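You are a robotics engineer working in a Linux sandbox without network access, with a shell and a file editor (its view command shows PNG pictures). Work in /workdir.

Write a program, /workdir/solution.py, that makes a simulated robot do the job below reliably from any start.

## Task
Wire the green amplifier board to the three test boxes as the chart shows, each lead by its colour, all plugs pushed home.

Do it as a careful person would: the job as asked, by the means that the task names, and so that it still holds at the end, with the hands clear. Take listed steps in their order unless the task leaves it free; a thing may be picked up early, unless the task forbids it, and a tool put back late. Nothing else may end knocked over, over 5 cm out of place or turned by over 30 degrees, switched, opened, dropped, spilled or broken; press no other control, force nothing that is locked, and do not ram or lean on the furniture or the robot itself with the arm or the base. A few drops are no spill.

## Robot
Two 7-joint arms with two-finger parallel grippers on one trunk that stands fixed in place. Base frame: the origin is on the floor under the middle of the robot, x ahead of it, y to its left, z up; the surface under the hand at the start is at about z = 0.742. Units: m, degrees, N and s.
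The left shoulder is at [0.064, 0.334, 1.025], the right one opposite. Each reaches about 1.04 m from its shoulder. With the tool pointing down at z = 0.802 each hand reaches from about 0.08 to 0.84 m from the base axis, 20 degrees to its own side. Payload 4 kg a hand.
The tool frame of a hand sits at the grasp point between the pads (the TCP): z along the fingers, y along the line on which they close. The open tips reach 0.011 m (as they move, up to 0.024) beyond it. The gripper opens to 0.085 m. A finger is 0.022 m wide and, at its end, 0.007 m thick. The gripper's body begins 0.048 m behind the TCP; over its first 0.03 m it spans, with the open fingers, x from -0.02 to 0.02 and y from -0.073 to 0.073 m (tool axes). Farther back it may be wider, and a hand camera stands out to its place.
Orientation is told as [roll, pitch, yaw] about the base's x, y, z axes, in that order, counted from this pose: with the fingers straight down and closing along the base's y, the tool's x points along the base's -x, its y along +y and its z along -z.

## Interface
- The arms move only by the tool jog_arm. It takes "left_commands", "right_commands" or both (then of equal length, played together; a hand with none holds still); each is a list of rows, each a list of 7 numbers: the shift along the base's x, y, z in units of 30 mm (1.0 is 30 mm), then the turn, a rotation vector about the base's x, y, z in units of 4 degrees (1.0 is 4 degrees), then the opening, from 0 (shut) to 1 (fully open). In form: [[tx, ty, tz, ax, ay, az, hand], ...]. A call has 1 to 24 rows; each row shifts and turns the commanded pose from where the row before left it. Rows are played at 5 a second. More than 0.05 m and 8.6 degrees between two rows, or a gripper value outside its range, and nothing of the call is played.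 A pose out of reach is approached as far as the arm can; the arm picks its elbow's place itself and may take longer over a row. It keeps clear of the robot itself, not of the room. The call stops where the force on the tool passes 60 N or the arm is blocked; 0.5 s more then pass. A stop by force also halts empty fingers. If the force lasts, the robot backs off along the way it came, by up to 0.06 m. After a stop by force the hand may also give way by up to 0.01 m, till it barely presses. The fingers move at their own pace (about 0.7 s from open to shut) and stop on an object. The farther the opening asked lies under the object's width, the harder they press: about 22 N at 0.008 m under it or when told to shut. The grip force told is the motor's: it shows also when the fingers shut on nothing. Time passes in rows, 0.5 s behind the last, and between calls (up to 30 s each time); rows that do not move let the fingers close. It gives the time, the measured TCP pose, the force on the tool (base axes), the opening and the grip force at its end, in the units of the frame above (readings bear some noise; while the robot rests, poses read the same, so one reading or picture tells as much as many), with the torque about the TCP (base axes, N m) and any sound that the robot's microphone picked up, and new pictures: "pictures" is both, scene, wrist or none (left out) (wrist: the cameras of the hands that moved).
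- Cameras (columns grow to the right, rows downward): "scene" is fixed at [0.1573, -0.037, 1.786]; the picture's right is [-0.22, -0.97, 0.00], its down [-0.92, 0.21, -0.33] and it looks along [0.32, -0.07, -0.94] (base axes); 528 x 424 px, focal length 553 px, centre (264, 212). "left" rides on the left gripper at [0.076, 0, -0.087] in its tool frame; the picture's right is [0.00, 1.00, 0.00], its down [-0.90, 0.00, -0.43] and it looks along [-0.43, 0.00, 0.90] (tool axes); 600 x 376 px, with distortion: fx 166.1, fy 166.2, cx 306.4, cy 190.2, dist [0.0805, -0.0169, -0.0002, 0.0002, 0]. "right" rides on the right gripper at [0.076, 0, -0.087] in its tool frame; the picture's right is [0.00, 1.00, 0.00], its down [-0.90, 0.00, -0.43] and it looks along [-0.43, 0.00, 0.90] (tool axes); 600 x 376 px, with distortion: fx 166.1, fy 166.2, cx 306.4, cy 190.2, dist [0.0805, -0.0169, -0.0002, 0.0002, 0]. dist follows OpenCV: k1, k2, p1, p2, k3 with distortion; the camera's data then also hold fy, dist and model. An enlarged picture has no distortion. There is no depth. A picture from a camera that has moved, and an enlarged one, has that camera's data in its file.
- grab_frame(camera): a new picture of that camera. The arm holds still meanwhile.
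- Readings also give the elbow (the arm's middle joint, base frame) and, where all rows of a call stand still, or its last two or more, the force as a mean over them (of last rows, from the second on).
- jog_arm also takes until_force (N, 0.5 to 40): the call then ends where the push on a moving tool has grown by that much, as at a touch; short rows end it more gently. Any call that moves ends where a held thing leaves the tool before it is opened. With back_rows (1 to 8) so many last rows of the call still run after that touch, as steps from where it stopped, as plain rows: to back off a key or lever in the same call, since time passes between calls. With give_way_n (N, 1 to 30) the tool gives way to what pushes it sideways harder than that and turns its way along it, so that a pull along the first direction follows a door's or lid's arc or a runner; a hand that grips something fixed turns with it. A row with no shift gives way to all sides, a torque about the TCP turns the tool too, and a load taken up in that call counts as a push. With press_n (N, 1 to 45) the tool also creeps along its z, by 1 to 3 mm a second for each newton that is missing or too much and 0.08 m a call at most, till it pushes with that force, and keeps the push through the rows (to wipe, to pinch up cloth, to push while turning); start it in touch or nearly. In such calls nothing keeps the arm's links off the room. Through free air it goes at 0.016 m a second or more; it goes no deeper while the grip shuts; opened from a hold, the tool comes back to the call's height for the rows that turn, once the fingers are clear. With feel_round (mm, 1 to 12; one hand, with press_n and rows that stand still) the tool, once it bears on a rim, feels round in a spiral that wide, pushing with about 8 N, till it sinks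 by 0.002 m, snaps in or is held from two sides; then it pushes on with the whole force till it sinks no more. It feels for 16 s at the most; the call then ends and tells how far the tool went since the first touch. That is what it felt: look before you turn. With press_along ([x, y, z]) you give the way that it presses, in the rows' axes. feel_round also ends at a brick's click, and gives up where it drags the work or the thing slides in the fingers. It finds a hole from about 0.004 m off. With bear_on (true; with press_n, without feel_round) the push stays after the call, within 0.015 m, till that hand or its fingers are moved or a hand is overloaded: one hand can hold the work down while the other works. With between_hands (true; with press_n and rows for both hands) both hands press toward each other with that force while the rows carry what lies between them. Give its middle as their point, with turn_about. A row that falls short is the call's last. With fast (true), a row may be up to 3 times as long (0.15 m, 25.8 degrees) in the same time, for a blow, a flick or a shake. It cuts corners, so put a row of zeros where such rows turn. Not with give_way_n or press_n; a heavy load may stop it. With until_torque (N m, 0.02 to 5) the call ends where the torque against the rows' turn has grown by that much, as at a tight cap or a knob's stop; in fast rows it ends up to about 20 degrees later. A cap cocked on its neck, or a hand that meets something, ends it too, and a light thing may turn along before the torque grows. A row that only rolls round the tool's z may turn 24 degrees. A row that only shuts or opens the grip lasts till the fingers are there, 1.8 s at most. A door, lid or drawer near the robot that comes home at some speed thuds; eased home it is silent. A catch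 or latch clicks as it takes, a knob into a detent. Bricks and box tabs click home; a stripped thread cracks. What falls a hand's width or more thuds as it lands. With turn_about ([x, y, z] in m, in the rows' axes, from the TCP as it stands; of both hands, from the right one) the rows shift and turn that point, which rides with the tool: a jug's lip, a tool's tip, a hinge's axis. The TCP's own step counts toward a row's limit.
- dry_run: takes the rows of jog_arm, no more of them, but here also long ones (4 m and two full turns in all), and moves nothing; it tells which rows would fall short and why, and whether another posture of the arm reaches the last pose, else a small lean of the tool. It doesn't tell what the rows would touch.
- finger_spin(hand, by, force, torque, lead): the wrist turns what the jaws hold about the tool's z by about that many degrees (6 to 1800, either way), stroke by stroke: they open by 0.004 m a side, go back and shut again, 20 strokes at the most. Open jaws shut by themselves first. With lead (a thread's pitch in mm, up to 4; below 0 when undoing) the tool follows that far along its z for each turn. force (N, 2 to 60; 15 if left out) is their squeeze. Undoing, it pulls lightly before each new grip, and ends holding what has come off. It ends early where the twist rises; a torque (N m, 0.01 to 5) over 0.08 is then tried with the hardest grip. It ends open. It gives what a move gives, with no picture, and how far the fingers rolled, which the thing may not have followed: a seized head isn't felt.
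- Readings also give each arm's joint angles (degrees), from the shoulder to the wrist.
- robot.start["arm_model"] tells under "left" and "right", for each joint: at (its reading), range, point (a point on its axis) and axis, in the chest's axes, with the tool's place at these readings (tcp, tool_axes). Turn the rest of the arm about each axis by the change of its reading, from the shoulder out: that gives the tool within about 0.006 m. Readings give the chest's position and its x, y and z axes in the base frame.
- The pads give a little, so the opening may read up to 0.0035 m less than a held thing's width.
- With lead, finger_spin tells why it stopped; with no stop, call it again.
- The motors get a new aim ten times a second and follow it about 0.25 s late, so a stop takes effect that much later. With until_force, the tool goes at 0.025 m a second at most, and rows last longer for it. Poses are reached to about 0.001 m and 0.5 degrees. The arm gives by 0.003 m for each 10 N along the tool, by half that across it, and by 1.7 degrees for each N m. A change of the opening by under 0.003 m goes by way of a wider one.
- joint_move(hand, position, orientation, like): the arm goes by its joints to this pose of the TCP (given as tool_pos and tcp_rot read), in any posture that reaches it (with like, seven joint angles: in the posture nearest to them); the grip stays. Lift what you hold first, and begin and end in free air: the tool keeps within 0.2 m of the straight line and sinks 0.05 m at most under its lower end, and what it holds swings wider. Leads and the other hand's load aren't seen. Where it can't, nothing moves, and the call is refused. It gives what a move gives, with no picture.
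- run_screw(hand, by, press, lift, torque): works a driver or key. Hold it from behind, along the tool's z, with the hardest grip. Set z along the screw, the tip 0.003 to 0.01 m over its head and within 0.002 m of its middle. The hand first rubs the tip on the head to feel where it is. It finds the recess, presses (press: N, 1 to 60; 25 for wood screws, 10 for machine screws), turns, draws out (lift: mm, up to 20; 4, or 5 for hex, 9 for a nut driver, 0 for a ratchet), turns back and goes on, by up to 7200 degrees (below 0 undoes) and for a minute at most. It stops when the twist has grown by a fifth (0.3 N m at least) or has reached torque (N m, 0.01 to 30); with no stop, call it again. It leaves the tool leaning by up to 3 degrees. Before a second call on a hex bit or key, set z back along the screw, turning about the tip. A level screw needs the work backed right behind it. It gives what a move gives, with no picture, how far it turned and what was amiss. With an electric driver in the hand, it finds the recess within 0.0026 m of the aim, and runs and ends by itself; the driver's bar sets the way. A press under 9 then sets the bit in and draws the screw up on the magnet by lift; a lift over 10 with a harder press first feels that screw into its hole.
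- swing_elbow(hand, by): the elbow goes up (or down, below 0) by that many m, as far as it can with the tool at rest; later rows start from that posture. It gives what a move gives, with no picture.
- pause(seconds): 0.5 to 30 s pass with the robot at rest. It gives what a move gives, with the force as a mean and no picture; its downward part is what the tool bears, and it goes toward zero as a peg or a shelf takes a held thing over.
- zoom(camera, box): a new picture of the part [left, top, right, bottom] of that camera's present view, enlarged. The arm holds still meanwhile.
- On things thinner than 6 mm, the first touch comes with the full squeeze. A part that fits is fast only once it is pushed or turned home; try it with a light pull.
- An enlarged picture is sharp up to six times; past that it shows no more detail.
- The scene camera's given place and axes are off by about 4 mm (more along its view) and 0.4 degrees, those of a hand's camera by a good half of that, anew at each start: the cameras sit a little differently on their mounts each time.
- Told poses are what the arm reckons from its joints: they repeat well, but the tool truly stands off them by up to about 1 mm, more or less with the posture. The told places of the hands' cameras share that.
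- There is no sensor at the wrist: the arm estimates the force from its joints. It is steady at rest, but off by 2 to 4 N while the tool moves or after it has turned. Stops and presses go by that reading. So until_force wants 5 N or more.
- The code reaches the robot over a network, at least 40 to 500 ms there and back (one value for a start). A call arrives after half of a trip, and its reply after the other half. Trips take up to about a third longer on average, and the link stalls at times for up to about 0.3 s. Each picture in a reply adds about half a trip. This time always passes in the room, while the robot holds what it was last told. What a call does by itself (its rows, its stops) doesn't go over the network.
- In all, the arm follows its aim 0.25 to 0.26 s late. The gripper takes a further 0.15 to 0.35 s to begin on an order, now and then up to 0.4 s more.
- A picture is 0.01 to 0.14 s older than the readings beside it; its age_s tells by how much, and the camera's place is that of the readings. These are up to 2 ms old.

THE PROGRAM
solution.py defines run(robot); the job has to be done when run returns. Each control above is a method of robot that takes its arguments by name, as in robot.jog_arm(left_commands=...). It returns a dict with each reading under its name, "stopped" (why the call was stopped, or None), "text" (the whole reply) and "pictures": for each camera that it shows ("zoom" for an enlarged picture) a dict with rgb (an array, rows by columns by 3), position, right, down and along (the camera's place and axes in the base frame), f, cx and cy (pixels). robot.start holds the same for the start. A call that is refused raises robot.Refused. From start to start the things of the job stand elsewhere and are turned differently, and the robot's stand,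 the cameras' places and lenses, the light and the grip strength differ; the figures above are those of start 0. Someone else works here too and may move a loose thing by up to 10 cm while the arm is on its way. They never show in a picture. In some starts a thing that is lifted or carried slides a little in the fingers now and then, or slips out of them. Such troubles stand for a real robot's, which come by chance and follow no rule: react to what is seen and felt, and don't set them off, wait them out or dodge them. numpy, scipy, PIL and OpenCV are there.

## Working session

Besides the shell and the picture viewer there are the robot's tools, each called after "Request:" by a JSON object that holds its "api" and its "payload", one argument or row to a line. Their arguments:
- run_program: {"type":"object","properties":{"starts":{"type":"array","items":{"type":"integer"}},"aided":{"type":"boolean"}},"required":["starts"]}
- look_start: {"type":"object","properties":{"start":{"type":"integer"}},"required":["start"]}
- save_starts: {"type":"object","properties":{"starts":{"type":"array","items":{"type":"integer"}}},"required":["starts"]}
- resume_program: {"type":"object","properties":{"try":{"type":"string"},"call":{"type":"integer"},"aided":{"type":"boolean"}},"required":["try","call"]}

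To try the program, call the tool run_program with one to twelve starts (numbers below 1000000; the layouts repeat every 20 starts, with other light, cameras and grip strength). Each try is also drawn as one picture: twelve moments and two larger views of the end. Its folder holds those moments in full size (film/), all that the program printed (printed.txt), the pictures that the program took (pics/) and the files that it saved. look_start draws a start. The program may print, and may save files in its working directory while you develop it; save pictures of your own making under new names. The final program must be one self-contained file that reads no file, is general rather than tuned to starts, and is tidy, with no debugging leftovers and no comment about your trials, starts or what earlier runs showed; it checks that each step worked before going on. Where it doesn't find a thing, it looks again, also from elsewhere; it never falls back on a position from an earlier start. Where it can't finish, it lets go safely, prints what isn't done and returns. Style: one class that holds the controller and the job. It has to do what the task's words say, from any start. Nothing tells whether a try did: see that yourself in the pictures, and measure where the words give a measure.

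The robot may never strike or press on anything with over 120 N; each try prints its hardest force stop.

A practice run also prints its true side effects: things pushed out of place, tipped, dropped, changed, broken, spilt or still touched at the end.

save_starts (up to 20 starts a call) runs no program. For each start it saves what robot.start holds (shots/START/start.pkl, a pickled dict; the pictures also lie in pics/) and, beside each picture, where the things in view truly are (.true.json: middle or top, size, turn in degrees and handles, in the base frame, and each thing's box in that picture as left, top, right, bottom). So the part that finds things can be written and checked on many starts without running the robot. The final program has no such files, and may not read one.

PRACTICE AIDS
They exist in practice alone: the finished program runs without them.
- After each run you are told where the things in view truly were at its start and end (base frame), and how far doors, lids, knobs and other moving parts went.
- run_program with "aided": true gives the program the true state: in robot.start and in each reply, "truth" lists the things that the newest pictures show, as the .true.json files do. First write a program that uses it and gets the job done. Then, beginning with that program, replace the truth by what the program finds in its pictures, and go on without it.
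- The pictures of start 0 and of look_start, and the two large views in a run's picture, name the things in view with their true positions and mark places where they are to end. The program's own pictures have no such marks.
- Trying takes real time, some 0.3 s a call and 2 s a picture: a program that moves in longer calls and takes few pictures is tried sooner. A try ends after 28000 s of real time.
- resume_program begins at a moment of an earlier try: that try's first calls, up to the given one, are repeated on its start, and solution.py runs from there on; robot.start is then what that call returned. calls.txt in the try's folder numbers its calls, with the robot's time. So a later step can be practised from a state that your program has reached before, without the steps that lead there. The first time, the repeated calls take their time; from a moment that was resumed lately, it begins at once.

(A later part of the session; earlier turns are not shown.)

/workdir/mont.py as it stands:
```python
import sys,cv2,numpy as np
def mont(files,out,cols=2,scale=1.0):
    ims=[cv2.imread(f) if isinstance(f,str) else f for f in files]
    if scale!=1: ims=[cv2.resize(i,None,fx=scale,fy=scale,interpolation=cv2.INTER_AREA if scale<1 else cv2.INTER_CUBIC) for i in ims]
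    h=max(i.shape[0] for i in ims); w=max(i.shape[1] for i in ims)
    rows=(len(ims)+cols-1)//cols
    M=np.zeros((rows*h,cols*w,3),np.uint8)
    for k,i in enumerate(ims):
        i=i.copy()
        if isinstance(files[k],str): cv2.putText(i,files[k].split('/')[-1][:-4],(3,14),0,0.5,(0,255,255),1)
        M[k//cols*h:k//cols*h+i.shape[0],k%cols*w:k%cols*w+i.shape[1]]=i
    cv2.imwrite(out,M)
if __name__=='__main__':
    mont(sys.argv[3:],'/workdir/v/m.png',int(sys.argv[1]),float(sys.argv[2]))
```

```bash
cd /workdir && cat src/80_plug.py src/90_job.py
```

```text
    # ------------------------------------------------------------------ plugging in

    def tip(self, hand):
        """Where the tip of the held plug's pin is."""
        middle, way = self.in_hand[hand]
        position, axes = self.pose(hand)
        return position + axes @ (middle - (BODY / 2 + PIN) * way)

    def plugging_pose(self, hand, tip):
        """The pose in which the held plug stands upright with its tip at this place."""
        middle, way = self.in_hand[hand]
        axes = self.easy(hand, tip, LEAN, self.roll)
        axes = self.aligning(axes @ way, UP) @ axes
        return tip - axes @ (middle - (BODY / 2 + PIN) * way), axes

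    def choose_roll(self, hand, name, attempt):
        """Turned to the left, the hand throws the slack cable away from a box's socket; but it needs room on its right."""
        roomy = name[0] == "box" and name[1] > 0 and all(row != "box" or index < name[1] for row, index in self.filled)
        for less in (0, 7, 14, 21, 28, 35):
            self.roll = ((35, 15, 45) if roomy else (0, -10, 10))[attempt % 3] - less
            position, axes = self.plugging_pose(hand, self.sockets[name])
            postures = self.postures(hand, position - 0.05 * axes[:, 2], axes)
            if not roomy or postures and self.clearance(hand, postures[0]) > 0.012:
                return

    def leads_between(self, row, one, other):
        """Whether a plug stands in this row of sockets between two places, going sideways."""
        right, left = sorted((one[1], other[1]))
        return any(name[0] == row and right + 0.01 < self.sockets[name][1] < left - 0.01 for name in self.filled)

    def waiting_place(self, hand, socket):
        """Where a hand waits with its plug while the other works at this socket: higher if leads arch up on its side."""
        if hand == "left":
            row, low, high = "board", (-0.07, 0.14, 0.15), (-0.05, 0.11, 0.19)
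        else:
            row, low, high = "box", (0.08, -0.15, 0.14), (0.09, -0.07, 0.21)
        return socket + (high if self.leads_between(row, socket, socket + low) else low)

    def bring_tip(self, hand, socket, offset, step):
        """Stand the held plug upright with its tip near a socket; the other hand follows if it holds the lead."""
        goals = {hand: self.plugging_pose(hand, socket + offset)}
        if self.holds[OTHER[hand]]:
            position = self.waiting_place(OTHER[hand], socket)
            goals[OTHER[hand]] = (position, self.carrying(OTHER[hand], position))
        return self.carry(goals, step)

    @staticmethod
    def meet(sights):
        """The point nearest to the rays (eye, point)."""
        across = [np.eye(3) - np.outer(point - eye, point - eye) / np.sum((point - eye) ** 2) for eye, point in sights]
        return np.linalg.solve(sum(across), sum(a @ eye for a, (eye, _) in zip(across, sights)))

    def sight_socket(self, picture, socket, reach):
        """The ray (eye, point) on which a picture shows the socket, in a list that is empty if it is hidden, and its score."""
        ring, score = self.find_ring(picture, socket, reach)
        self.note("ring", (ring - socket) * 1000, score)
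        seen = score > 0.55 or score > 0.25 and np.linalg.norm(ring - socket) < 0.002
        return [(picture["position"], ring)] * int(seen), score

    def find_pushed(self, hand, name):
        """Look for the empty sockets of a board or box that may have been pushed; move its sockets if all of those are seen."""
        row = [other for other in self.sockets if other[0] == name[0] and (name[0] == "board" or other[1] // 2 == name[1] // 2)]
        empty = np.array([self.sockets[other] for other in row if other not in self.filled])
        centre, cell = empty.mean(axis=0), 0.0006
        reach = np.abs(empty - centre).max(axis=0)[:2] + 0.045
        score, points = self.ring_scores(self.look(hand, centre, (*reach, 0)), centre, reach, cell)
        score = cv2.dilate(score, np.ones((7, 7))) + 0.2 * cv2.blur(score, (7, 7))
        distance = np.linalg.norm(points - centre, axis=2)
        fits = []
        for angle in np.radians(np.arange(-20, 21)):
            turn = Rotation.from_euler("z", angle)
            worst = np.min([cv2.warpAffine(score, np.c_[np.eye(2), -offset[1::-1] / cell], score.shape[::-1])
                            for offset in turn.apply(empty - centre)], axis=0) - 2 * distance - 0.2 * abs(angle)
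            fits.append((worst.max(), points[np.unravel_index(worst.argmax(), worst.shape)], turn))
        fit, middle, turn = max(fits, key=lambda fit: fit[0])
        self.note("pushed", float(fit), middle - centre, turn.as_rotvec(degrees=True))
        if fit > 0.7:
            self.sockets.update({other: middle + turn.apply(self.sockets[other] - centre) for other in row})

    def aim(self, hand, colour, name):
        """Bring the held plug over a socket, measuring both anew. Returns the socket's place, or None, and how bare it is."""
        side, bare = self.easy(hand, self.sockets[name], LEAN, self.roll)[:, 1], 0.0
        # A lead's second plug passes high over the other leads, as the fingers would scoop their cables up.
        if not self.holds[OTHER[hand]] and self.leads_between(name[0], self.tip(hand), self.sockets[name]):
            over = (0, 0.03 * SIDE[hand], TABLE_Z + 0.19 - self.sockets[name][2])
            if not self.bring_tip(hand, self.sockets[name], over, 0.02):
                return None, bare
        for ahead, aside in ((0.04, 0), (0.01, 0.03), (0.02, -0.03), (0.04, 0)):
            socket, ahead = self.sockets[name], min(ahead, 0.16 - self.span)  # any farther, the lead would be taut
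            if not self.bring_tip(hand, socket, ahead * np.cross(side, UP) + aside * side + 0.085 * UP, 0.025):
                return None, bare
            high, bare = self.sight_socket(self.look(hand, socket, (0.028, 0.028, 0)), socket, 0.008)
            if high:
                socket = high[0][1]
                break
            self.find_pushed(hand, name)
        # Over the board the plug comes in low from the near side, and pushes back the cables that hang there.
        route = [(0, 0.06)] if name[0] == "box" else [(-0.03, 0.06), (-0.03, 0.007), (0.018, 0.007)]
        for beyond, height in route + [(0, 0.01)]:
            if not self.bring_tip(hand, socket, self.station[1] @ (beyond, 0, height), 0.02 if height > 0.05 else 0.012):
                return None, bare
        picture = self.look(hand, socket + 0.03 * UP, (0.01, 0.01, 0.036))
        low, score = self.sight_socket(picture, socket, 0.006)
        if low:
            socket = self.meet(high + low) if high else low[0][1]
        self.sockets[name] = np.r_[socket[:2], self.sockets[name][2]]
        return socket if self.check_grip(hand, colour, picture) else None, max(bare, score)

    def brush_cables_off(self, hand, socket):
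        """Draw the pin just over the panel, past the socket and out to four sides, so that no cable stays under the rim."""
        self.shift(hand, socket + (0.009, 0, 0.005) - self.tip(hand))
        self.shift(hand, -0.008 * UP, step=0.001, until_force=5)
        touched = self.tip(hand)[2]
        centre = np.r_[socket[:2], touched - 2 * CABLE_RADIUS * (touched > socket[2] + 0.0024) + 0.0008]
        self.shift(hand, 0.015 * UP)
        for way in DIAGONALS:
            stroke = centre + 0.0045 * np.cross(UP, way) + np.outer(np.linspace(-0.01, 0.027, 9), way)
            places = [self.tip(hand), stroke[0] + 0.018 * UP, stroke[0] + 0.006 * UP, stroke[0], *stroke,
                      stroke[-1] + 0.018 * UP]
            self.steps(hand, np.diff(places, axis=0))
        self.shift(hand, socket + 0.018 * UP - self.tip(hand), step=0.015)
        self.shift(hand, -0.008 * UP)

    def shed_cables(self, hand, socket):
        """Swing the plug low over the socket to four sides, so that a cable that its rim has pushed down slips off."""
        swings = [share * 0.011 * way for way in DIAGONALS for share in (1, 1, 0, -1, -1)]
        self.steps(hand, [socket + 0.005 * UP - self.tip(hand), *swings])

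    def enter(self, hand, colour, socket):
        """Lower the pin into the socket's mouth. A small miss along the line of sight can't be seen, so it is felt for."""
        ahead = self.unit(self.pose(hand)[1][:, 2] * (1, 1, 0))
        if len(self.filled) > 1:
            self.shed_cables(hand, socket)
        for nudge in (0, 0.002, -0.002, 0.004, -0.004):
            if not self.bring_tip(hand, socket, nudge * ahead + 0.005 * UP, 0.005):
                return False
            self.shift(hand, (socket + nudge * ahead - self.tip(hand)) * (1, 1, 0) - 0.012 * UP, step=0.002, until_force=9)
            self.note("depth", (socket - self.tip(hand))[2])
            if not self.holds[hand] or (socket - self.tip(hand))[2] > 0.0026:
                return bool(self.holds[hand])
            self.shift(hand, 0.012 * UP, step=0.004)
            if not self.grip_is_fit(hand, colour, socket):
                return False
        return False

    def grip_is_fit(self, hand, colour, socket):
        """Whether the hand over a socket still holds its plug fit for plugging in."""
        return bool(self.holds[hand]) and self.check_grip(hand, colour, self.look(hand, socket + 0.03 * UP, (0.01, 0.01, 0.036)))

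    def stands_proud(self, hand, colour, socket):
        """How far the held plug in a socket is from home, as the hand's camera sees it, and how well it is seen."""
        picture = self.look(hand, socket + 0.022 * UP, (0.012, 0.012, 0.03))
        side = self.unit(np.cross(UP, socket - picture["position"]))
        plug = max((self.fit_plug([picture], colour, Plug(0, socket + (BODY / 2 + proud) * UP, UP),
                                  [0.002 * UP, 0.0007 * side], [0.02 * side], True)
                    for proud in (0, 0.004, 0.008)), key=lambda fit: fit.score)
        self.note("stands", plug.score, plug.middle - socket - BODY / 2 * UP)
        return plug.middle[2] - BODY / 2 - socket[2], plug.score

    def push(self, hand, force, socket):
        """Press the held plug down with this force, then ease off. Returns how deep its pin went."""
        self.steps(hand, np.zeros((10, 3)), press_n=force, press_along=[0, 0, -1])
        depth = (socket - self.tip(hand))[2]
        self.note("pressed", force, depth, self.snapped)
        for _ in range(3):
            if self.force(hand)[2] > 6:
                self.steps(hand, [0.0004 * self.force(hand)[2] * UP])
        return depth

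    def grip_higher(self, hand):
        """Take a new hold of a plug that stands in a socket, so that the fingertips don't reach the panel before it."""
        by, (middle, way) = 0.008 - self.sticks_out(hand), self.in_hand[hand]
        self.grip(hand, 0.018)
        self.shift(hand, by * UP, step=0.004)
        if 0.0095 < self.grip(hand, 0) < 0.0135:
            self.holds[hand], self.in_hand[hand] = "upright", (middle - by * way, way)
        return bool(self.holds[hand])

    def press_home(self, hand, colour, socket, insist):
        """Push the entered plug till it snaps in. Returns whether it is then fully home."""
        depth = self.push(hand, 21, socket)
        if depth > 0.009 and self.sticks_out(hand) < (0.0005 if self.snapped else 0.004):
            if not self.grip_higher(hand):
                return False
            depth = self.push(hand, 21, socket)
        smoothly = self.snapped and depth > PIN - 0.0015
        # A plug that stops just short of home mostly stands on a cable, which a harder push would pinch.
        if not self.snapped and (depth < 0.01 or insist):
            self.push(hand, 27, socket)
        proud, score = self.stands_proud(hand, colour, socket)
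        return self.snapped and (proud < 0.0013 or score < (0.33 if smoothly else 0.26))

    def leave_plug(self, hand, name):
        """Let go of a plug that stands in a socket, and take the hand away."""
        axes = self.pose(hand)[1]
        self.grip(hand, 0.024)
        self.shift(hand, -0.047 * axes[:, 2], step=0.015)
        # At the leftmost box socket the hand stands along the lead's own arch, which would hook on its knuckle.
        if name == ("box", 0):
            self.shift(hand, -0.06 * axes[:, 1], step=0.015)
        self.park(hand)

    def plug_in(self, hand, colour, name, attempt):
        """Push the held plug home in a socket and let go. Returns whether it is in; if not, it is drawn out."""
        self.choose_roll(hand, name, attempt)
        self.note("roll", self.roll)
        self.snapped = False
        socket, bare = self.aim(hand, colour, name)
        if socket is not None and (bare < 0.7 or attempt > 0):
            self.brush_cables_off(hand, socket)
            socket = socket if self.grip_is_fit(hand, colour, socket) else None
        if socket is not None and self.enter(hand, colour, socket):
            home = self.press_home(hand, colour, socket, attempt > 1)
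            # A plug that has snapped into a box would lift the box if it were drawn out.
            if home or self.snapped and (attempt > 4 or name[0] == "box" or not self.holds[hand]):
                self.filled[name] = home
                self.leave_plug(hand, name)
                return True
        self.rise(hand, 0.125, step=0.005)
        if attempt % 3 == 2 and self.holds[hand]:
            self.holds[hand] = "askew"  # after three misses the grip itself is in doubt
        return False

    def take_standing(self, hand, plug):
        """Grip a plug that stands in a socket. Returns whether the hand has it."""
        self.park(OTHER[hand])
        self.opening[hand] = 0.024 / 0.085
        axes = self.easy(hand, plug.middle, LEAN)
        goal = self.tcp_for(plug, axes)
        if (self.travel(hand, goal - 0.14 * axes[:, 2], axes) and self.jog({hand: (goal - 0.04 * axes[:, 2], axes)}, 0.02)
                and self.jog({hand: (goal, axes)}, 0.005, until_force=8) and 0.0095 < self.grip(hand, 0) < 0.0135):
            self.keep_grip(hand, plug)
            self.holds[hand] = "upright"
        return bool(self.holds[hand])

    def unplug(self, hand, name):
        """Take a plug out of its socket again. Returns whether it came out."""
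        before = self.heard_in
        if self.take_standing(hand, Plug(1.0, self.sockets[name] + BODY / 2 * UP, UP)):
            self.shift(hand, 0.035 * UP, step=0.003)
        if self.heard_in < before:
            del self.filled[name]
            return True
        self.leave_plug(hand, name)
        return False

    def raised_plugs(self, colours):
        """Look at the board's plugs, {socket: colour}, from two sides. Returns those that stand clearly short of home."""
        middle, pictures, raised = self.from_station(0, 0, TABLE_Z + BOARD_HEIGHT + 0.02), [], {}
        self.park("right")
        for left in (0.06, -0.06):
            if not self.travel("left", self.from_station(-0.08, left, TABLE_Z + 0.16), self.attitude(0, LEAN)):
                return raised
            pictures.append(self.look("left", middle, (0.02, 0.115, 0.03)))
        for name, colour in colours.items():
            home = self.sockets[name] + BODY / 2 * UP
            plug = max((self.fit_plug(pictures, colour, Plug(0, home + proud * UP, UP), np.eye(3) * 0.003, np.eye(3)[:2] * 0.02)
                        for proud in (0, 0.005, 0.01)), key=lambda fit: fit.score)
            self.note("inspected", colour, plug.score, (plug.middle - home) * 1000)
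            if plug.score > 0.3 and plug.middle[2] - home[2] > 0.004:
                raised[name] = plug._replace(way=UP)
        return raised

    def reseat(self, colours):
        """Push home the board's plugs that the work on later leads has drawn up. Returns the colours of those that stay up."""
        raised = self.raised_plugs(colours)
        for name, plug in raised.items():
            if self.take_standing("left", plug):
                self.push("left", 21, self.sockets[name])
            self.leave_plug("left", name)
        return [colours[name] for name in raised and self.raised_plugs(colours)]

    def note(self, *words):
        pass

    # ------------------------------------------------------------------ the job

    def next_step(self, colour, first, second, failures):
        """Do what the lead needs next. Returns the step and whether it worked."""
        holders = [hand for hand in HANDS if self.holds[hand]]
        poor = [hand for grip in ("across", "askew") for hand in HANDS if self.holds[hand] == grip]
        if first in self.filled:
            hand = PLUGGING_HAND[second[0]]
            if self.holds[hand] == "upright":
                return "second", self.plug_in(hand, colour, second, failures["second"])
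            self.grip(hand, 0.03)
            return "unplug", first[0] == "board" and self.unplug(OTHER[hand], first)
        if not holders:
            return "pick", self.pick(colour)
        if len(holders) == 1:
            if failures["take"] % 3 == 2:
                self.lay_down(holders[0])
                return "take", False
            return "take", self.take_hanging(OTHER[holders[0]], colour, failures["take"])
        if poor:
            return "let go", self.let_hang(poor[0])
        return "first", self.plug_in(PLUGGING_HAND[first[0]], colour, first, failures["first"])

    def wire(self, colour, board, box):
        """Bring one lead into its two sockets. Returns whether both plugs are home."""
        # The board comes first, as a plug can be drawn from it again. But between sockets that lie straight behind
        # each other the slack cable would then droop onto the box's socket; down to the board's it doesn't reach.
        first, second = (box, board) if board[1] == box[1] else (board, box)
        failures = Counter()
        self.tried_grips = []
        self.span = np.linalg.norm((self.sockets[board] - self.sockets[box])[:2])
        for _ in range(50):
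            if second in self.filled:
                return self.filled[board] and self.filled[box]
            step, worked = self.next_step(colour, first, second, failures)
            self.note("STEP", colour, step, worked, self.holds)
            if not worked:
                failures[step] += 1
                self.overview = []
                for hand in HANDS:
                    if not self.holds[hand]:
                        self.park(hand)
                if failures[step] >= 7:
                    break
        self.let_go(first in self.filled)
        return False

    def let_go(self, plugged):
        """Put down what the hands hold."""
        if all(self.holds.values()):
            self.side_by_side("right")
            self.grip("right", 0.05)
        for hand in HANDS:
            if self.holds[hand] and not plugged:
                self.lay_down(hand)
            self.grip(hand, 0.05)
            self.park(hand)

    def work(self):
        position, axes = self.pose("right")
        self.travel("right", (position[0], max(position[1], -0.3), 1.12), axes)
        if not any(self.locate_station(x, y) and self.survey() for x, y in ((0.52, -0.05), (0.45, 0.1), (0.5, -0.15), (0.6, 0))):
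            undone = ["all leads: the sockets were not found"]
        elif not (leads := self.read_chart()):
            undone = ["all leads: the chart could not be read"]
        else:
            # From left to right; but a lead that spans the others' sockets would sag onto them, so it comes last.
            leads.sort(key=lambda lead: (abs(lead[1] - lead[2]) > 2, lead[2]))
            left_over = leads
            for _ in range(2):
                left_over = [(colour, board, box) for colour, board, box in left_over
                             if not self.wire(colour, ("board", board), ("box", box))]
            raised = self.reseat({("board", board): colour for colour, board, _ in leads if self.filled.get(("board", board))})
            undone = [f"the {colour} lead" for colour in raised + [lead[0] for lead in left_over]]
            if self.heard_in < len(self.filled):
                undone.append("a plug that was heard to come out again")
        for hand in HANDS:
            self.park(hand)
        print("Not done: " + ", ".join(undone) if undone else "All six leads are plugged in.")


def run(robot):
    Wiring(robot).work()
```

```bash
cd /workdir && grep -n "pop" -B14 -A6 runs/037_start108/log.txt | cut -c1-220; cat f.sh
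```

```text
743-  [446] t1203.7 jog_arm l [0.4427, -0.2607, 0.8339] [-0.4, -34.7, -23.8] F [-1.3, 1.0, -0.5] gap 0.0116 q [69, 50, 4, 80, 43, 30, 102] 
744-  [447] t1204.5 jog_arm l [0.4434, -0.2616, 0.8337] [0.1, -34.3, -24.0] F [-1.5, 0.7, -0.2] gap 0.0116 q [68, 51, 3, 79, 43, 31, 104] 
745-  [448] t1206.5 jog_arm l [0.4433, -0.2618, 0.8235] [0.1, -34.3, -24.0] F [-0.9, -0.2, 2.4] gap 0.0116 q [68, 52, 3, 79, 43, 30, 102] 
746-NOTE [448] depth 0.0057
747-  [449] t1209.1 jog_arm l [0.4431, -0.2618, 0.8114] [0.0, -34.9, -23.8] F [-5.9, 8.8, 21.9] gap 0.0116 q [70, 53, 5, 80, 44, 28, 100] 
748-   HEARD snap
749-NOTE [449] pressed 21 0.0177 True
750-  [450] t1209.9 jog_arm l [0.4431, -0.262, 0.8114] [0.4, -34.8, -24.0] F [-3.0, 4.2, 10.9] gap 0.0116 q [70, 53, 5, 80, 45, 29, 100] 
751-  [451] t1210.7 jog_arm l [0.4431, -0.262, 0.8114] [0.4, -34.7, -24.1] F [-1.6, 2.2, 5.5] gap 0.0116 q [69, 53, 5, 80, 45, 29, 100] 
752-  [452] pic p091_whi_stands_proud left
753-NOTE [452] stands 0.3050 [-0.     -0.     -0.0004]
754-  [453] t1213.6 jog_arm l [0.443, -0.262, 0.8113] [0.4, -34.8, -24.1] F [-1.0, 0.0, -0.1] gap 0.0235 q [70, 53, 5, 80, 45, 29, 100] 
755-  [454] t1215.0 jog_arm l [0.4213, -0.2508, 0.843] [-0.8, -34.4, -23.8] F [5.1, -3.4, -8.1] gap 0.0227 q [70, 48, 4, 84, 45, 29, 100] 
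756-  [455] t1216.4 jog_arm l [0.4189, -0.2509, 0.9372] [0.1, -34.3, -24.0] F [0.4, 0.4, 0.8] gap 0.0235 q [67, 41, -3, 78, 40, 42, 110] 
757:   HEARD pop
758-  [456] t1220.8 jog_arm l [0.4599, 0.3804, 1.1] [0.0, -15.1, 39.6] F [1.5, -3.1, 0.3] gap 0.0235 q [17, 3, 18, 95, 9, 70, 139] 
759-<< plug_in True cpu 3.7
760-NOTE [456] STEP white second True {'left': None, 'right': None}
761->> pick [black] [456]
762-<< spot_lead Plug(0.54,[0.2892 0.0955 0.748 ],[1.    0.005 0.   ]) cpu 28.5
763-  [457] t1252.3 jog_arm l [0.29, 0.0951, 0.9076] [0.4, 0.2, -13.6] F [0.0, 1.1, -0.1] gap 0.0192 q [44, 14, -2, 119, 1, 47, 147] 
f () 
{ 
    awk -v a="$2" -v b="$3" 'match($0,/\[[0-9]+\]/){n=substr($0,RSTART+1,RLENGTH-2)+0} n>=a&&n<=b{print}' runs/$1/log.txt | sed 's/; the commanded pose.*//; s/ q \[[^]]*\]//; s/stopped in row//' | cut -c1-${4:-200}
}
```

View /workdir/runs/037_start108/film.png

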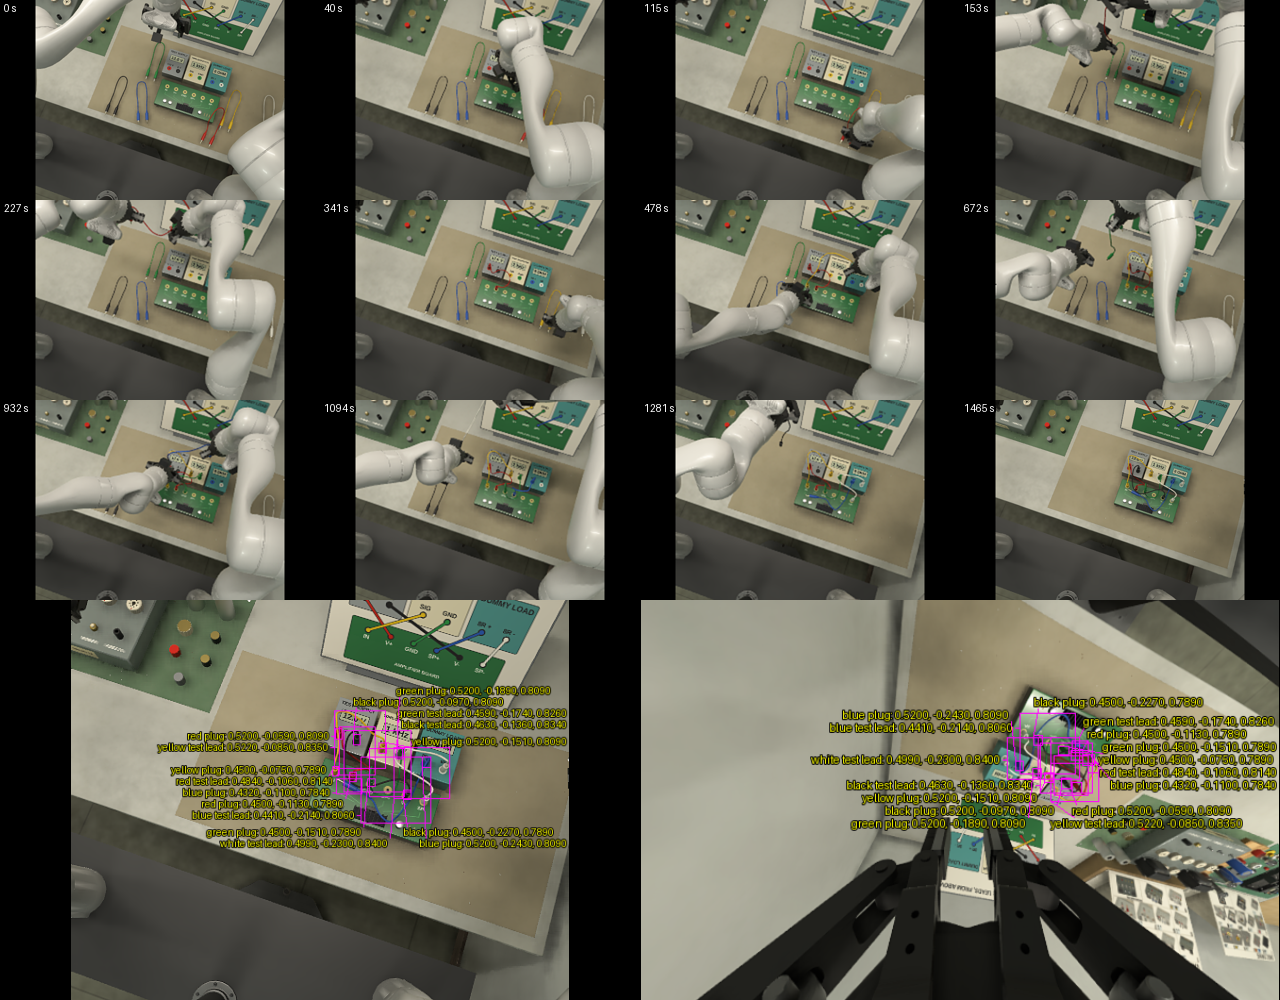

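```bash
cd /workdir && . ./f.sh; f 037_start108 412 456 190; cat src/25_places.py
```

```text
  [412] t1138.8 jog_arm r [0.5155, -0.0037, 0.9379] [-17.1, -51.6, 111.8] F [-2.6, -1.3, -2.9] gap 0.0513 
  [413] t1140.2 jog_arm r [0.5153, -0.0036, 0.938] [-17.1, -51.6, 111.8] F [-3.0, -1.1, -3.1] gap 0.0116 
  [414] pic p085_whi_take_hanging right
NOTE [414] grip right 0.4516 [0.0059 0.     0.02  ] [-0.5768  0.0052 -0.8169] 35.2248 0.0088 was 0.4516 0.4506
  [415] t1145.9 jog_arm l [0.517, 0.0524, 1.1611] [0.5, -24.9, -4.8] F [-0.5, -0.3, -0.6] gap 0.0119 
  [415] t1145.9 jog_arm r [0.5582, -0.0238, 0.9449] [-5.5, -39.1, 91.6] F [0.8, 1.1, 0.9] gap 0.0116 
  [416] t1147.2 swing_elbow r [0.5582, -0.024, 0.9448] [-5.4, -39.2, 91.5] F [0.6, 0.5, 1.4] gap 0.0116 
  [417] t1150.1 jog_arm l [0.5298, 0.0832, 1.1193] [0.0, -25.1, -4.6] F [0.8, 0.2, 0.3] gap 0.0119 
  [417] t1150.1 jog_arm r [0.5993, -0.0444, 0.9519] [-0.1, -24.9, 76.2] F [1.3, 0.3, -1.3] gap 0.0116 
  [418] t1155.5 jog_arm l [0.4602, 0.0657, 1.0216] [-0.3, -15.0, -0.5] F [0.5, -0.3, 0.1] gap 0.0119 
  [418] t1155.5 jog_arm r [0.6005, -0.0439, 0.952] [0.2, -25.4, 76.1] F [-0.8, -0.2, -0.5] gap 0.0116 
<< take_hanging True cpu 9.5
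NOTE [418] STEP white take True {'left': 'upright', 'right': 'upright'}
>> plug_in [right white [box 5] 0] [418]
NOTE [418] roll 35
  [419] t1156.5 swing_elbow l [0.4603, 0.0658, 1.0218] [-0.3, -15.0, -0.5] F [0.2, -0.4, 0.2] gap 0.0119 
  [420] t1158.4 jog_arm l [0.4661, -0.0529, 1.0042] [-0.1, -14.9, -9.3] F [-1.5, 0.6, 0.8] gap 0.0119 
  [420] t1158.4 jog_arm r [0.5657, -0.1467, 0.9434] [0.5, -30.1, 77.7] F [-0.7, 1.7, 0.9] gap 0.0116 
  [421] t1159.3 swing_elbow l [0.4661, -0.053, 1.0041] [-0.1, -14.9, -9.3] F [-1.3, 0.4, 0.6] gap 0.0119 
  [422] t1161.6 jog_arm l [0.4718, -0.1698, 0.9874] [-0.2, -15.0, -17.8] F [-1.0, 0.4, -0.1] gap 0.0119 
  [422] t1161.6 jog_arm r [0.531, -0.2482, 0.9328] [0.3, -35.1, 79.1] F [0.6, 0.3, -0.3] gap 0.0116 
  [423] pic p086_whi_aim right
NOTE [423] ring [-0.2816  0.0318  0.    ] 0.6454
  [424] t1162.8 swing_elbow l [0.4717, -0.1699, 0.9872] [-0.2, -15.0, -17.8] F [-0.9, 0.3, 0.1] gap 0.0119 
  [425] t1164.0 jog_arm l [0.471, -0.1712, 0.9866] [0.2, -14.7, -18.4] F [-1.5, 0.2, -0.4] gap 0.0119 
  [425] t1164.0 jog_arm r [0.5193, -0.2871, 0.9087] [0.1, -35.3, 74.6] F [-1.2, -0.2, 0.2] gap 0.0116 
  [426] t1165.8 jog_arm l [0.4709, -0.17, 0.9876] [0.1, -15.5, -18.4] F [-1.8, 0.8, -1.0] gap 0.0119 
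  [426] t1165.8 jog_arm r [0.5193, -0.2874, 0.859] [0.5, -35.0, 74.3] F [0.5, -0.2, 0.8] gap 0.0116 
  [427] pic p087_whi_aim right
NOTE [427] ring [-0.535   0.5371  0.    ] 0.7926
NOTE [427] grip right 0.3446 [0.006  0.0001 0.0203] [-0.5751 -0.0005 -0.8181] 35.1035 0.0091 was 0.3633 0.3446
  [428] t1172.9 jog_arm r [0.5196, -0.2878, 0.8544] [0.2, -35.3, 74.6] F [-0.4, 0.2, -0.7] gap 0.0116 
  [429] t1174.5 jog_arm l [0.4708, -0.1715, 0.9871] [-0.2, -15.0, -17.8] F [-1.4, 1.1, -0.7] gap 0.0119 
  [429] t1174.5 jog_arm r [0.5194, -0.2869, 0.8543] [0.3, -35.3, 74.5] F [-0.4, 0.1, -0.6] gap 0.0116 
  [430] t1176.5 jog_arm r [0.5185, -0.288, 0.8434] [0.3, -35.3, 74.5] F [-1.0, -0.5, 3.8] gap 0.0116 
NOTE [430] depth 0.0059
  [431] t1179.1 jog_arm r [0.5184, -0.288, 0.8318] [0.1, -35.6, 74.8] F [-3.6, -0.4, 20.7] gap 0.0116 
   HEARD snap
NOTE [431] pressed 21 0.0175 True
  [432] t1179.9 jog_arm r [0.5184, -0.2878, 0.8318] [0.2, -35.3, 74.6] F [-0.3, 0.9, 4.9] gap 0.0116 
  [433] pic p088_whi_stands_proud right
NOTE [433] stands 0.2845 [-0.0002  0.     -0.002 ]
  [434] t1182.5 jog_arm r [0.5187, -0.288, 0.8307] [0.2, -35.3, 74.6] F [0.8, 0.5, 0.1] gap 0.0235 
  [435] t1183.9 jog_arm r [0.5119, -0.3149, 0.8693] [0.2, -35.3, 74.6] F [-0.9, 0.9, 1.1] gap 0.0235 
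  [436] t1184.9 jog_arm r [0.5114, -0.315, 0.9317] [0.1, -35.2, 74.6] F [-0.7, 0.2, -0.1] gap 0.0235 
  [437] t1187.3 jog_arm r [0.4404, -0.4161, 1.1712] [0.2, -15.1, 20.6] F [1.2, 0.1, 2.1] gap 0.0235 
<< plug_in True cpu 3.7
NOTE [437] STEP white first True {'left': 'upright', 'right': None}
>> plug_in [left white [board 5] 0] [437]
NOTE [437] roll 0
  [438] t1188.9 jog_arm l [0.4435, -0.2336, 0.9839] [-0.4, -34.3, -22.5] F [-1.2, 0.9, 0.3] gap 0.0119 
  [439] t1190.3 jog_arm l [0.4811, -0.279, 0.9124] [0.0, -34.5, -22.3] F [-1.4, 0.4, 0.6] gap 0.0119 
  [440] pic p089_whi_aim left
NOTE [440] ring [-0.2969  0.9953 -0.    ] 0.9627
  [441] t1191.9 jog_arm l [0.4132, -0.2612, 0.8878] [-0.5, -34.3, -25.7] F [-1.4, 0.9, 0.6] gap 0.0119 
  [442] t1193.5 jog_arm l [0.4128, -0.261, 0.8341] [-0.4, -34.2, -25.8] F [-2.6, 0.6, -0.2] gap 0.0119 
  [443] t1195.2 jog_arm l [0.4614, -0.2622, 0.8349] [0.0, -34.4, -23.1] F [-1.4, 0.0, -0.7] gap 0.0119 
  [444] t1196.3 jog_arm l [0.4435, -0.2617, 0.838] [-0.4, -34.6, -23.8] F [-2.1, 0.4, 0.6] gap 0.0119 
  [445] pic p090_whi_aim left
NOTE [445] ring [ 0.8037 -0.428   0.    ] 0.9341
NOTE [445] grip left 0.4307 [0.0047 0.0011 0.0203] [-0.5655  0.0065 -0.8247] 34.4374 0.0084 was 0.4313 0.4307
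  [446] t1203.7 jog_arm l [0.4427, -0.2607, 0.8339] [-0.4, -34.7, -23.8] F [-1.3, 1.0, -0.5] gap 0.0116 
  [447] t1204.5 jog_arm l [0.4434, -0.2616, 0.8337] [0.1, -34.3, -24.0] F [-1.5, 0.7, -0.2] gap 0.0116 
  [448] t1206.5 jog_arm l [0.4433, -0.2618, 0.8235] [0.1, -34.3, -24.0] F [-0.9, -0.2, 2.4] gap 0.0116 
NOTE [448] depth 0.0057
  [449] t1209.1 jog_arm l [0.4431, -0.2618, 0.8114] [0.0, -34.9, -23.8] F [-5.9, 8.8, 21.9] gap 0.0116 
   HEARD snap
NOTE [449] pressed 21 0.0177 True
  [450] t1209.9 jog_arm l [0.4431, -0.262, 0.8114] [0.4, -34.8, -24.0] F [-3.0, 4.2, 10.9] gap 0.0116 
  [451] t1210.7 jog_arm l [0.4431, -0.262, 0.8114] [0.4, -34.7, -24.1] F [-1.6, 2.2, 5.5] gap 0.0116 
  [452] pic p091_whi_stands_proud left
NOTE [452] stands 0.3050 [-0.     -0.     -0.0004]
  [453] t1213.6 jog_arm l [0.443, -0.262, 0.8113] [0.4, -34.8, -24.1] F [-1.0, 0.0, -0.1] gap 0.0235 
  [454] t1215.0 jog_arm l [0.4213, -0.2508, 0.843] [-0.8, -34.4, -23.8] F [5.1, -3.4, -8.1] gap 0.0227 
  [455] t1216.4 jog_arm l [0.4189, -0.2509, 0.9372] [0.1, -34.3, -24.0] F [0.4, 0.4, 0.8] gap 0.0235 
   HEARD pop
  [456] t1220.8 jog_arm l [0.4599, 0.3804, 1.1] [0.0, -15.1, 39.6] F [1.5, -3.1, 0.3] gap 0.0235 
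<< plug_in True cpu 3.7
NOTE [456] STEP white second True {'left': None, 'right': None}
>> pick [black] [456]
<< spot_lead Plug(0.54,[0.2892 0.0955 0.748 ],[1.    0.005 0.   ]) cpu 28.5

    def azimuth(self, hand, position):
        """The direction from the hand's shoulder to a place, degrees."""
        offset = position - self.chain[hand]["points"][1]
        return np.degrees(np.arctan2(offset[1], offset[0]))

    def easy(self, hand, position, lean, roll=0):
        """An attitude at this place that keeps the wrist well within its range."""
        return self.attitude(self.azimuth(hand, position) + 33 + roll, lean)

    def park(self, hand):
        """Raise a hand to its own side, out of the other's way."""
        position = np.array([0.46, 0.38, 1.1] if hand == "left" else [0.44, self.wall_y + 0.16, 1.17])
        if np.linalg.norm(self.pose(hand)[0] - position) < 0.01:
            return True
        self.rise(hand, 0.19)
        return self.travel(hand, position, self.easy(hand, position, 15))
```

```bash
cd /workdir && ls runs/037_start108/ | grep -E "^p0(8[4-9]|9[0-3])"; python3 mont.py 3 1 runs/037_start108/p08[6-9]*.png runs/037_start108/p09[01]*.png
```

```text
p084_whi_find_hanging.pkl
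p084_whi_find_hanging.png
p085_whi_take_hanging.pkl
p085_whi_take_hanging.png
p086_whi_aim.pkl
p086_whi_aim.png
p087_whi_aim.pkl
p087_whi_aim.png
p088_whi_stands_proud.pkl
p088_whi_stands_proud.png
p089_whi_aim.pkl
p089_whi_aim.png
p090_whi_aim.pkl
p090_whi_aim.png
p091_whi_stands_proud.pkl
p091_whi_stands_proud.png
p092_bla_pick.pkl
p092_bla_pick.png
p093_bla_take_lying.pkl
p093_bla_take_lying.png
```

View /workdir/v/m.png

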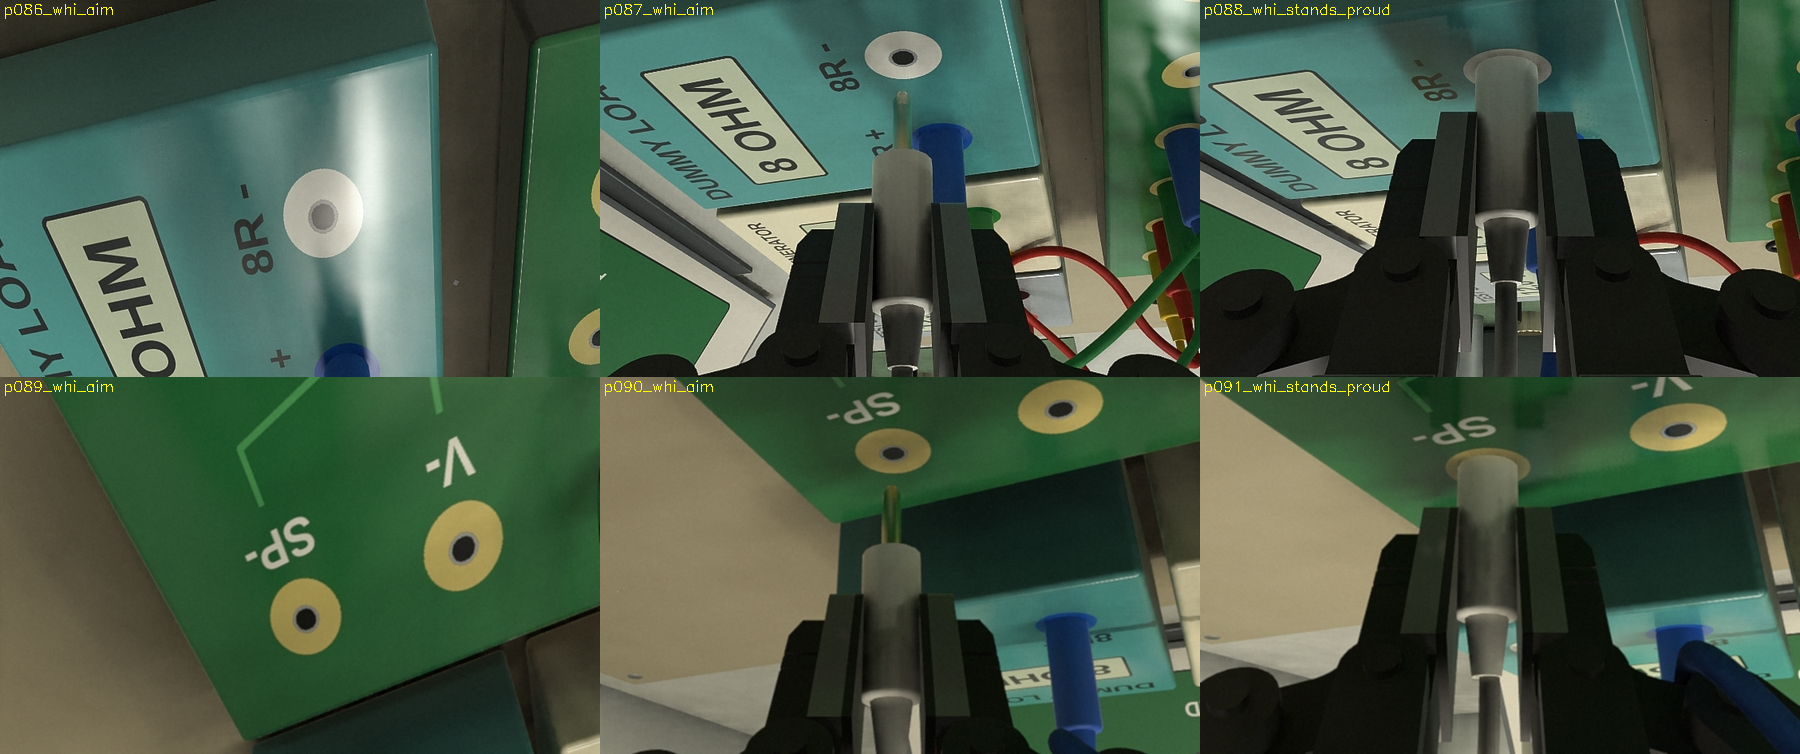

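```bash
cd /workdir && for s in 113 110 105 118; do echo == $s; awk '/STEP black first True/{p=1} p' runs/037_start$s/log.txt | grep -E "NOTE|HEARD|REFUSED|pic " | grep -v "inspected\|grip right\|grip left" | sed 's/NOTE //; s/  */ /g' | cut -c1-70 | tr '\n' ';' ; echo; done; echo == 109;  awk '/STEP blue first True/{p=1} /STEP blue second True/{p=0} p' runs/037_start109/log.txt | grep -E "NOTE|HEARD|REFUSED|pic " | grep -v "inspected\|grip right\|grip left" | sed 's/NOTE //; s/  */ /g' | cut -c1-70 | tr '\n' ';'
```

```text
== 113
[541] STEP black first True {'left': None, 'right': 'upright'};[541] roll 0; [545] pic p112_bla_aim right;[545] ring [-0.166 -0.7835 0. ] 0.6512; [548] pic p113_bla_aim right;[548] ring [-0.2681 1.8062 0. ] 0.6716; [558] pic p114_bla_grip_is_fit right;[561] depth 0.0057;[562] pressed 21 0.0154 False; [565] pic p115_bla_stands_proud right;[565] stands 0.3297 [ 0.0005 -0.0002 0.0024];[566] STEP black second False {'left': None, 'right': 'upright'};[566] roll -10; [568] pic p116_bla_aim right;[568] ring [0.279 1.9833 0. ] 0.7846; [572] pic p117_bla_aim right;[572] ring [1.17 0.0966 0. ] 0.5162; [582] pic p118_bla_grip_is_fit right;[586] depth 0.0050;[587] pressed 21 0.0140 False; [590] pic p119_bla_stands_proud right;[590] stands 0.3270 [ 0.0004 -0.0003 0.0039];[591] STEP black second False {'left': None, 'right': 'upright'};[591] roll 10; [593] pic p120_bla_aim right;[593] ring [ 0.9243 -0.0163 -0. ] 0.5449; [596] pic p121_bla_aim right;[596] ring [0.6915 1.0141 0. ] 0.1403; [606] pic p122_bla_grip_is_fit right;[609] depth 0.0048;[610] pressed 21 0.0139 False;[613] pressed 27 0.0146 False; HEARD snap; [616] pic p123_bla_stands_proud right;[616] stands 0.1784 [ 0.0003 -0.0001 0.0044];[620] STEP black second True {'left': None, 'right': None}; [622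] pic p124_bla_raised_plugs left; [624] pic p125_bla_raised_plugs left;
== 110
[513] STEP black first True {'left': None, 'right': 'upright'};[513] roll 0; [517] pic p105_bla_aim right;[517] ring [-1.1883 0.338 -0. ] 0.4275; [520] pic p106_bla_aim right;[520] ring [0.0386 0.4147 0. ] 0.2187; [530] pic p107_bla_grip_is_fit right;[533] depth 0.0009; [535] pic p108_bla_grip_is_fit right;[537] depth -0.0011; [539] pic p109_bla_grip_is_fit right;[541] depth 0.0049;[542] pressed 21 0.0140 False; [545] pic p110_bla_stands_proud right;[545] stands 0.2863 [ 0.0004 -0.0002 0.0041];[546] STEP black second False {'left': None, 'right': 'upright'};[546] roll -10; [548] pic p111_bla_aim right;[548] ring [-0.1727 -0.3509 -0. ] 0.5923; [551] pic p112_bla_aim right;[551] ring [ 0.5216 -0.2144 0. ] 0.2497; [561] pic p113_bla_grip_is_fit right;[564] depth 0.0063;[565] pressed 21 0.0138 False; [568] pic p114_bla_stands_proud right;[568] stands 0.3645 [ 0.0006 -0.0005 0.0037];[569] STEP black second False {'left': None, 'right': 'upright'};[569] roll 10; [571] pic p115_bla_aim right;[571] ring [-0.6813 -2.5234 0. ] 0.1371; [572] pic p116_bla_find_pushed right;[572] pushed 0.3808 [-0.0006 0.0366 0. ] [0. 0. 0.]; [574] pic p117_bla_aim right;[574] ring [ 0.3986 -0.9214 -0. ] 0.2520; [577] pic p118_bla_aim right;[577] ring [-5.5528 5.6016 0. ] 0.0862; [587] pic p119_bla_grip_is_fit right;[590] depth 0.0051;[591] pressed 21 0.0140 False;[594] pressed 27 0.0140 False; [598] pic p120_bla_stands_proud right;[598] stands 0.2842 [-0.0002 0.0001 0.0049];[599] STEP black second False {'left': None, 'right': 'askew'}; HEARD pop;[607] STEP black unplug True {'left': 'upright', 'right': None}; [611] pic p121_bla_find_hanging right; [613] pic p122_bla_find_hanging right;[613] hanging Plug(0.38,[0.5171 0.1419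 0.9373],[-0.566 0.488 0.665]) [;[613] take [-60 40.0000] 2.1069; [617] pic p123_bla_take_hanging right;[621] STEP black take True {'left': 'upright', 'right': 'upright'};[621] roll 0; [626] pic p124_bla_aim left;[626] ring [ 0.5305 0.149 -0. ] 0.9376; [631] pic p125_bla_aim left;[631] ring [ 1.6741 -0.6778 0. ] 0.9121;[634] depth 0.0061; HEARD snap;[635] pressed 21 0.0189 True; [638] pic p126_bla_stands_proud left;[638] stands 0.4471 [-0.0001 -0.0003 -0.0008];[642] STEP black first True {'left': None, 'right': 'upright'};[642] roll 0; [646] pic p127_bla_aim right;[646] ring [ 0.2408 -0.5252 -0. ] 0.3535; [649] pic p128_bla_aim right;[649] ring [ 0.2403 1.9561 -0. ] 0.7656; [659] pic p129_bla_grip_is_fit right;[662] depth 0.0063; HEARD snap;[663] pressed 21 0.0182 True; [666] pic p130_bla_stands_proud right;[666] stands 0.3940 [-0.0002 0.0001 -0.0004];[670] STEP black second True {'left': None, 'right': None}; [672] pic p131_bla_raised_plugs left; [674] pic p132_bla_raised_plugs left;
== 105
[558] STEP black first True {'left': None, 'right': 'upright'};[558] roll 0; [562] pic p112_bla_aim right;[562] ring [-0.1826 -0.169 -0. ] 0.7689; [565] pic p113_bla_aim right;[565] ring [-0.0308 0.1389 -0. ] 0.6067;[568] depth 0.0006; [570] pic p114_bla_grip_is_fit right;[572] depth -0.0013; [574] pic p115_bla_grip_is_fit right;[576] depth 0.0065;[577] pressed 21 0.0143 False; [580] pic p116_bla_stands_proud right;[580] stands 0.2077 [ 0.0001 -0. 0.0033];[581] STEP black second False {'left': None, 'right': 'upright'};[581] roll -10; [583] pic p117_bla_aim right;[583] ring [-0.92 -1.0821 0. ] 0.6953; [586] pic p118_bla_aim right;[586] ring [1.1398 1.1061 0. ] 0.7210; [596] pic p119_bla_grip_is_fit right;[600] depth 0.0058; HEARD snap;[601] pressed 21 0.0183 True; [604] pic p120_bla_stands_proud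 right;[604] stands 0.3305 [ 0.0002 -0.0001 -0.002 ];[608] STEP black second True {'left': None, 'right': None}; [610] pic p121_bla_raised_plugs left; [612] pic p122_bla_raised_plugs left;
== 118
[666] STEP black first True {'left': None, 'right': 'upright'};[666] roll 0; [670] pic p139_bla_aim right;[670] ring [-0.8093 -0.7454 0. ] 0.6254; [673] pic p140_bla_aim right;[673] ring [-0.1787 0.7045 0. ] 0.4773; [683] pic p141_bla_grip_is_fit right;[686] depth 0.0058;[687] pressed 21 0.0143 False; [691] pic p142_bla_stands_proud right;[691] stands 0.1548 [ 0.0004 -0.0002 0.0046];[692] STEP black second False {'left': None, 'right': 'upright'};[692] roll -10; [694] pic p143_bla_aim right;[694] ring [-0.2672 0.1732 0. ] 0.5126; [697] pic p144_bla_aim right;[697] ring [1.6197 1.1723 0. ] 0.6884; [707] pic p145_bla_grip_is_fit right;[710] depth 0.0053; HEARD snap;[711] pressed 21 0.0188 True; [715] pic p146_bla_stands_proud right;[715] stands 0.2837 [ 0.0003 -0.0003 -0.0022];[719] STEP black second True {'left': None, 'right': None}; [721] pic p147_bla_raised_plugs left; [723] pic p148_bla_raised_plugs left;
== 109
[351] STEP blue first True {'left': None, 'right': 'upright'};[351] roll 35; [354] pic p074_blu_aim right;[354] ring [ 0.2725 0.3543 -0. ] 0.5258; [357] pic p075_blu_aim right;[357] ring [0.1478 0.0525 0. ] 0.8012;[360] depth 0.0060;[361] pressed 21 0.0126 False; [364] pic p076_blu_stands_proud right;[364] stands 0.4512 [-0.0004 0. 0.0049];[365] STEP blue second False {'left': None, 'right': 'upright'};[365] roll 15; [367] pic p077_blu_aim right;[367] ring [-2.4797 -2.7764 0. ] 0.7883; [372] pic p078_blu_aim right;[372] ring [-0.0939 0.2061 0. ] 0.8050; [382] pic p079_blu_grip_is_fit right;[386] depth 0.0060;[387] pressed 21 0.0123 False; [390] pic p080_blu_stands_proud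 right;[390] stands 0.4538 [ 0.0003 -0.0002 0.0053];[391] STEP blue second False {'left': None, 'right': 'upright'};[391] roll 17; [393] pic p081_blu_aim right;[393] ring [-1.5005 -1.1085 0. ] 0.7774; [396] pic p082_blu_aim right;[396] ring [-0.2376 -0.1227 0. ] 0.7933; [406] pic p083_blu_grip_is_fit right;[409] depth 0.0056;[410] pressed 21 0.0119 False;[412] pressed 27 0.0121 False; [415] pic p084_blu_stands_proud right;[415] stands 0.4536 [ 0.0001 -0.0001 0.0049];[416] STEP blue second False {'left': None, 'right': 'askew'}; HEARD pop;[424] STEP blue unplug True {'left': 'upright', 'right': None}; [428] pic p085_blu_find_hanging right; [430] pic p086_blu_find_hanging right;[430] hanging Plug(0.43,[0.5201 0.1182 0.9278],[-0.55 0.322 0.771]) [ ;[430] take [-40 35.0000] 1.3915; [434] pic p087_blu_take_hanging right;[438] STEP blue take True {'left': 'upright', 'right': 'upright'};[438] roll 0; [443] pic p088_blu_aim left;[443] ring [-0.1306 -0.2438 0. ] 0.9497; [448] pic p089_blu_aim left;[448] ring [-0.2185 0.419 0. ] 0.9258;[451] depth 0.0061; HEARD snap;[452] pressed 21 0.0179 True; [455] pic p090_blu_stands_proud left;[455] stands 0.4874 [ 0. 0.0001 -0.0001];[459] STEP blue first True {'left': None, 'right': 'upright'};[459] roll 35; [462] pic p091_blu_aim right;[462] ring [-3.0576 -2.2925 -0. ] 0.4477; [463] pic p092_blu_find_pushed right;[463] pushed 0.4278 [-0.0018 -0.0012 0. ] [0. 0. 0.]; [465] pic p093_blu_aim right;[465] ring [-2.8077 -2.8202 -0. ] 0.8012; [468] pic p094_blu_aim right;[468] ring [0.0896 0.0475 0. ] 0.7810; [478] pic p095_blu_grip_is_fit right;[482] depth 0.0062; HEARD snap;[483] pressed 21 0.0183 True; [486] pic p096_blu_stands_proud right;[486] stands 0.3529 [ 0.0002 -0. -0.0016];
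```

```bash
cd /workdir && R=runs/037_start; python3 mont.py 4 0.8 ${R}113/p11[2-9]*.png ${R}113/p12[0-3]*.png ${R}110/p10[5-7]*.png ${R}110/p110*.png
```

```text
(no output)
```

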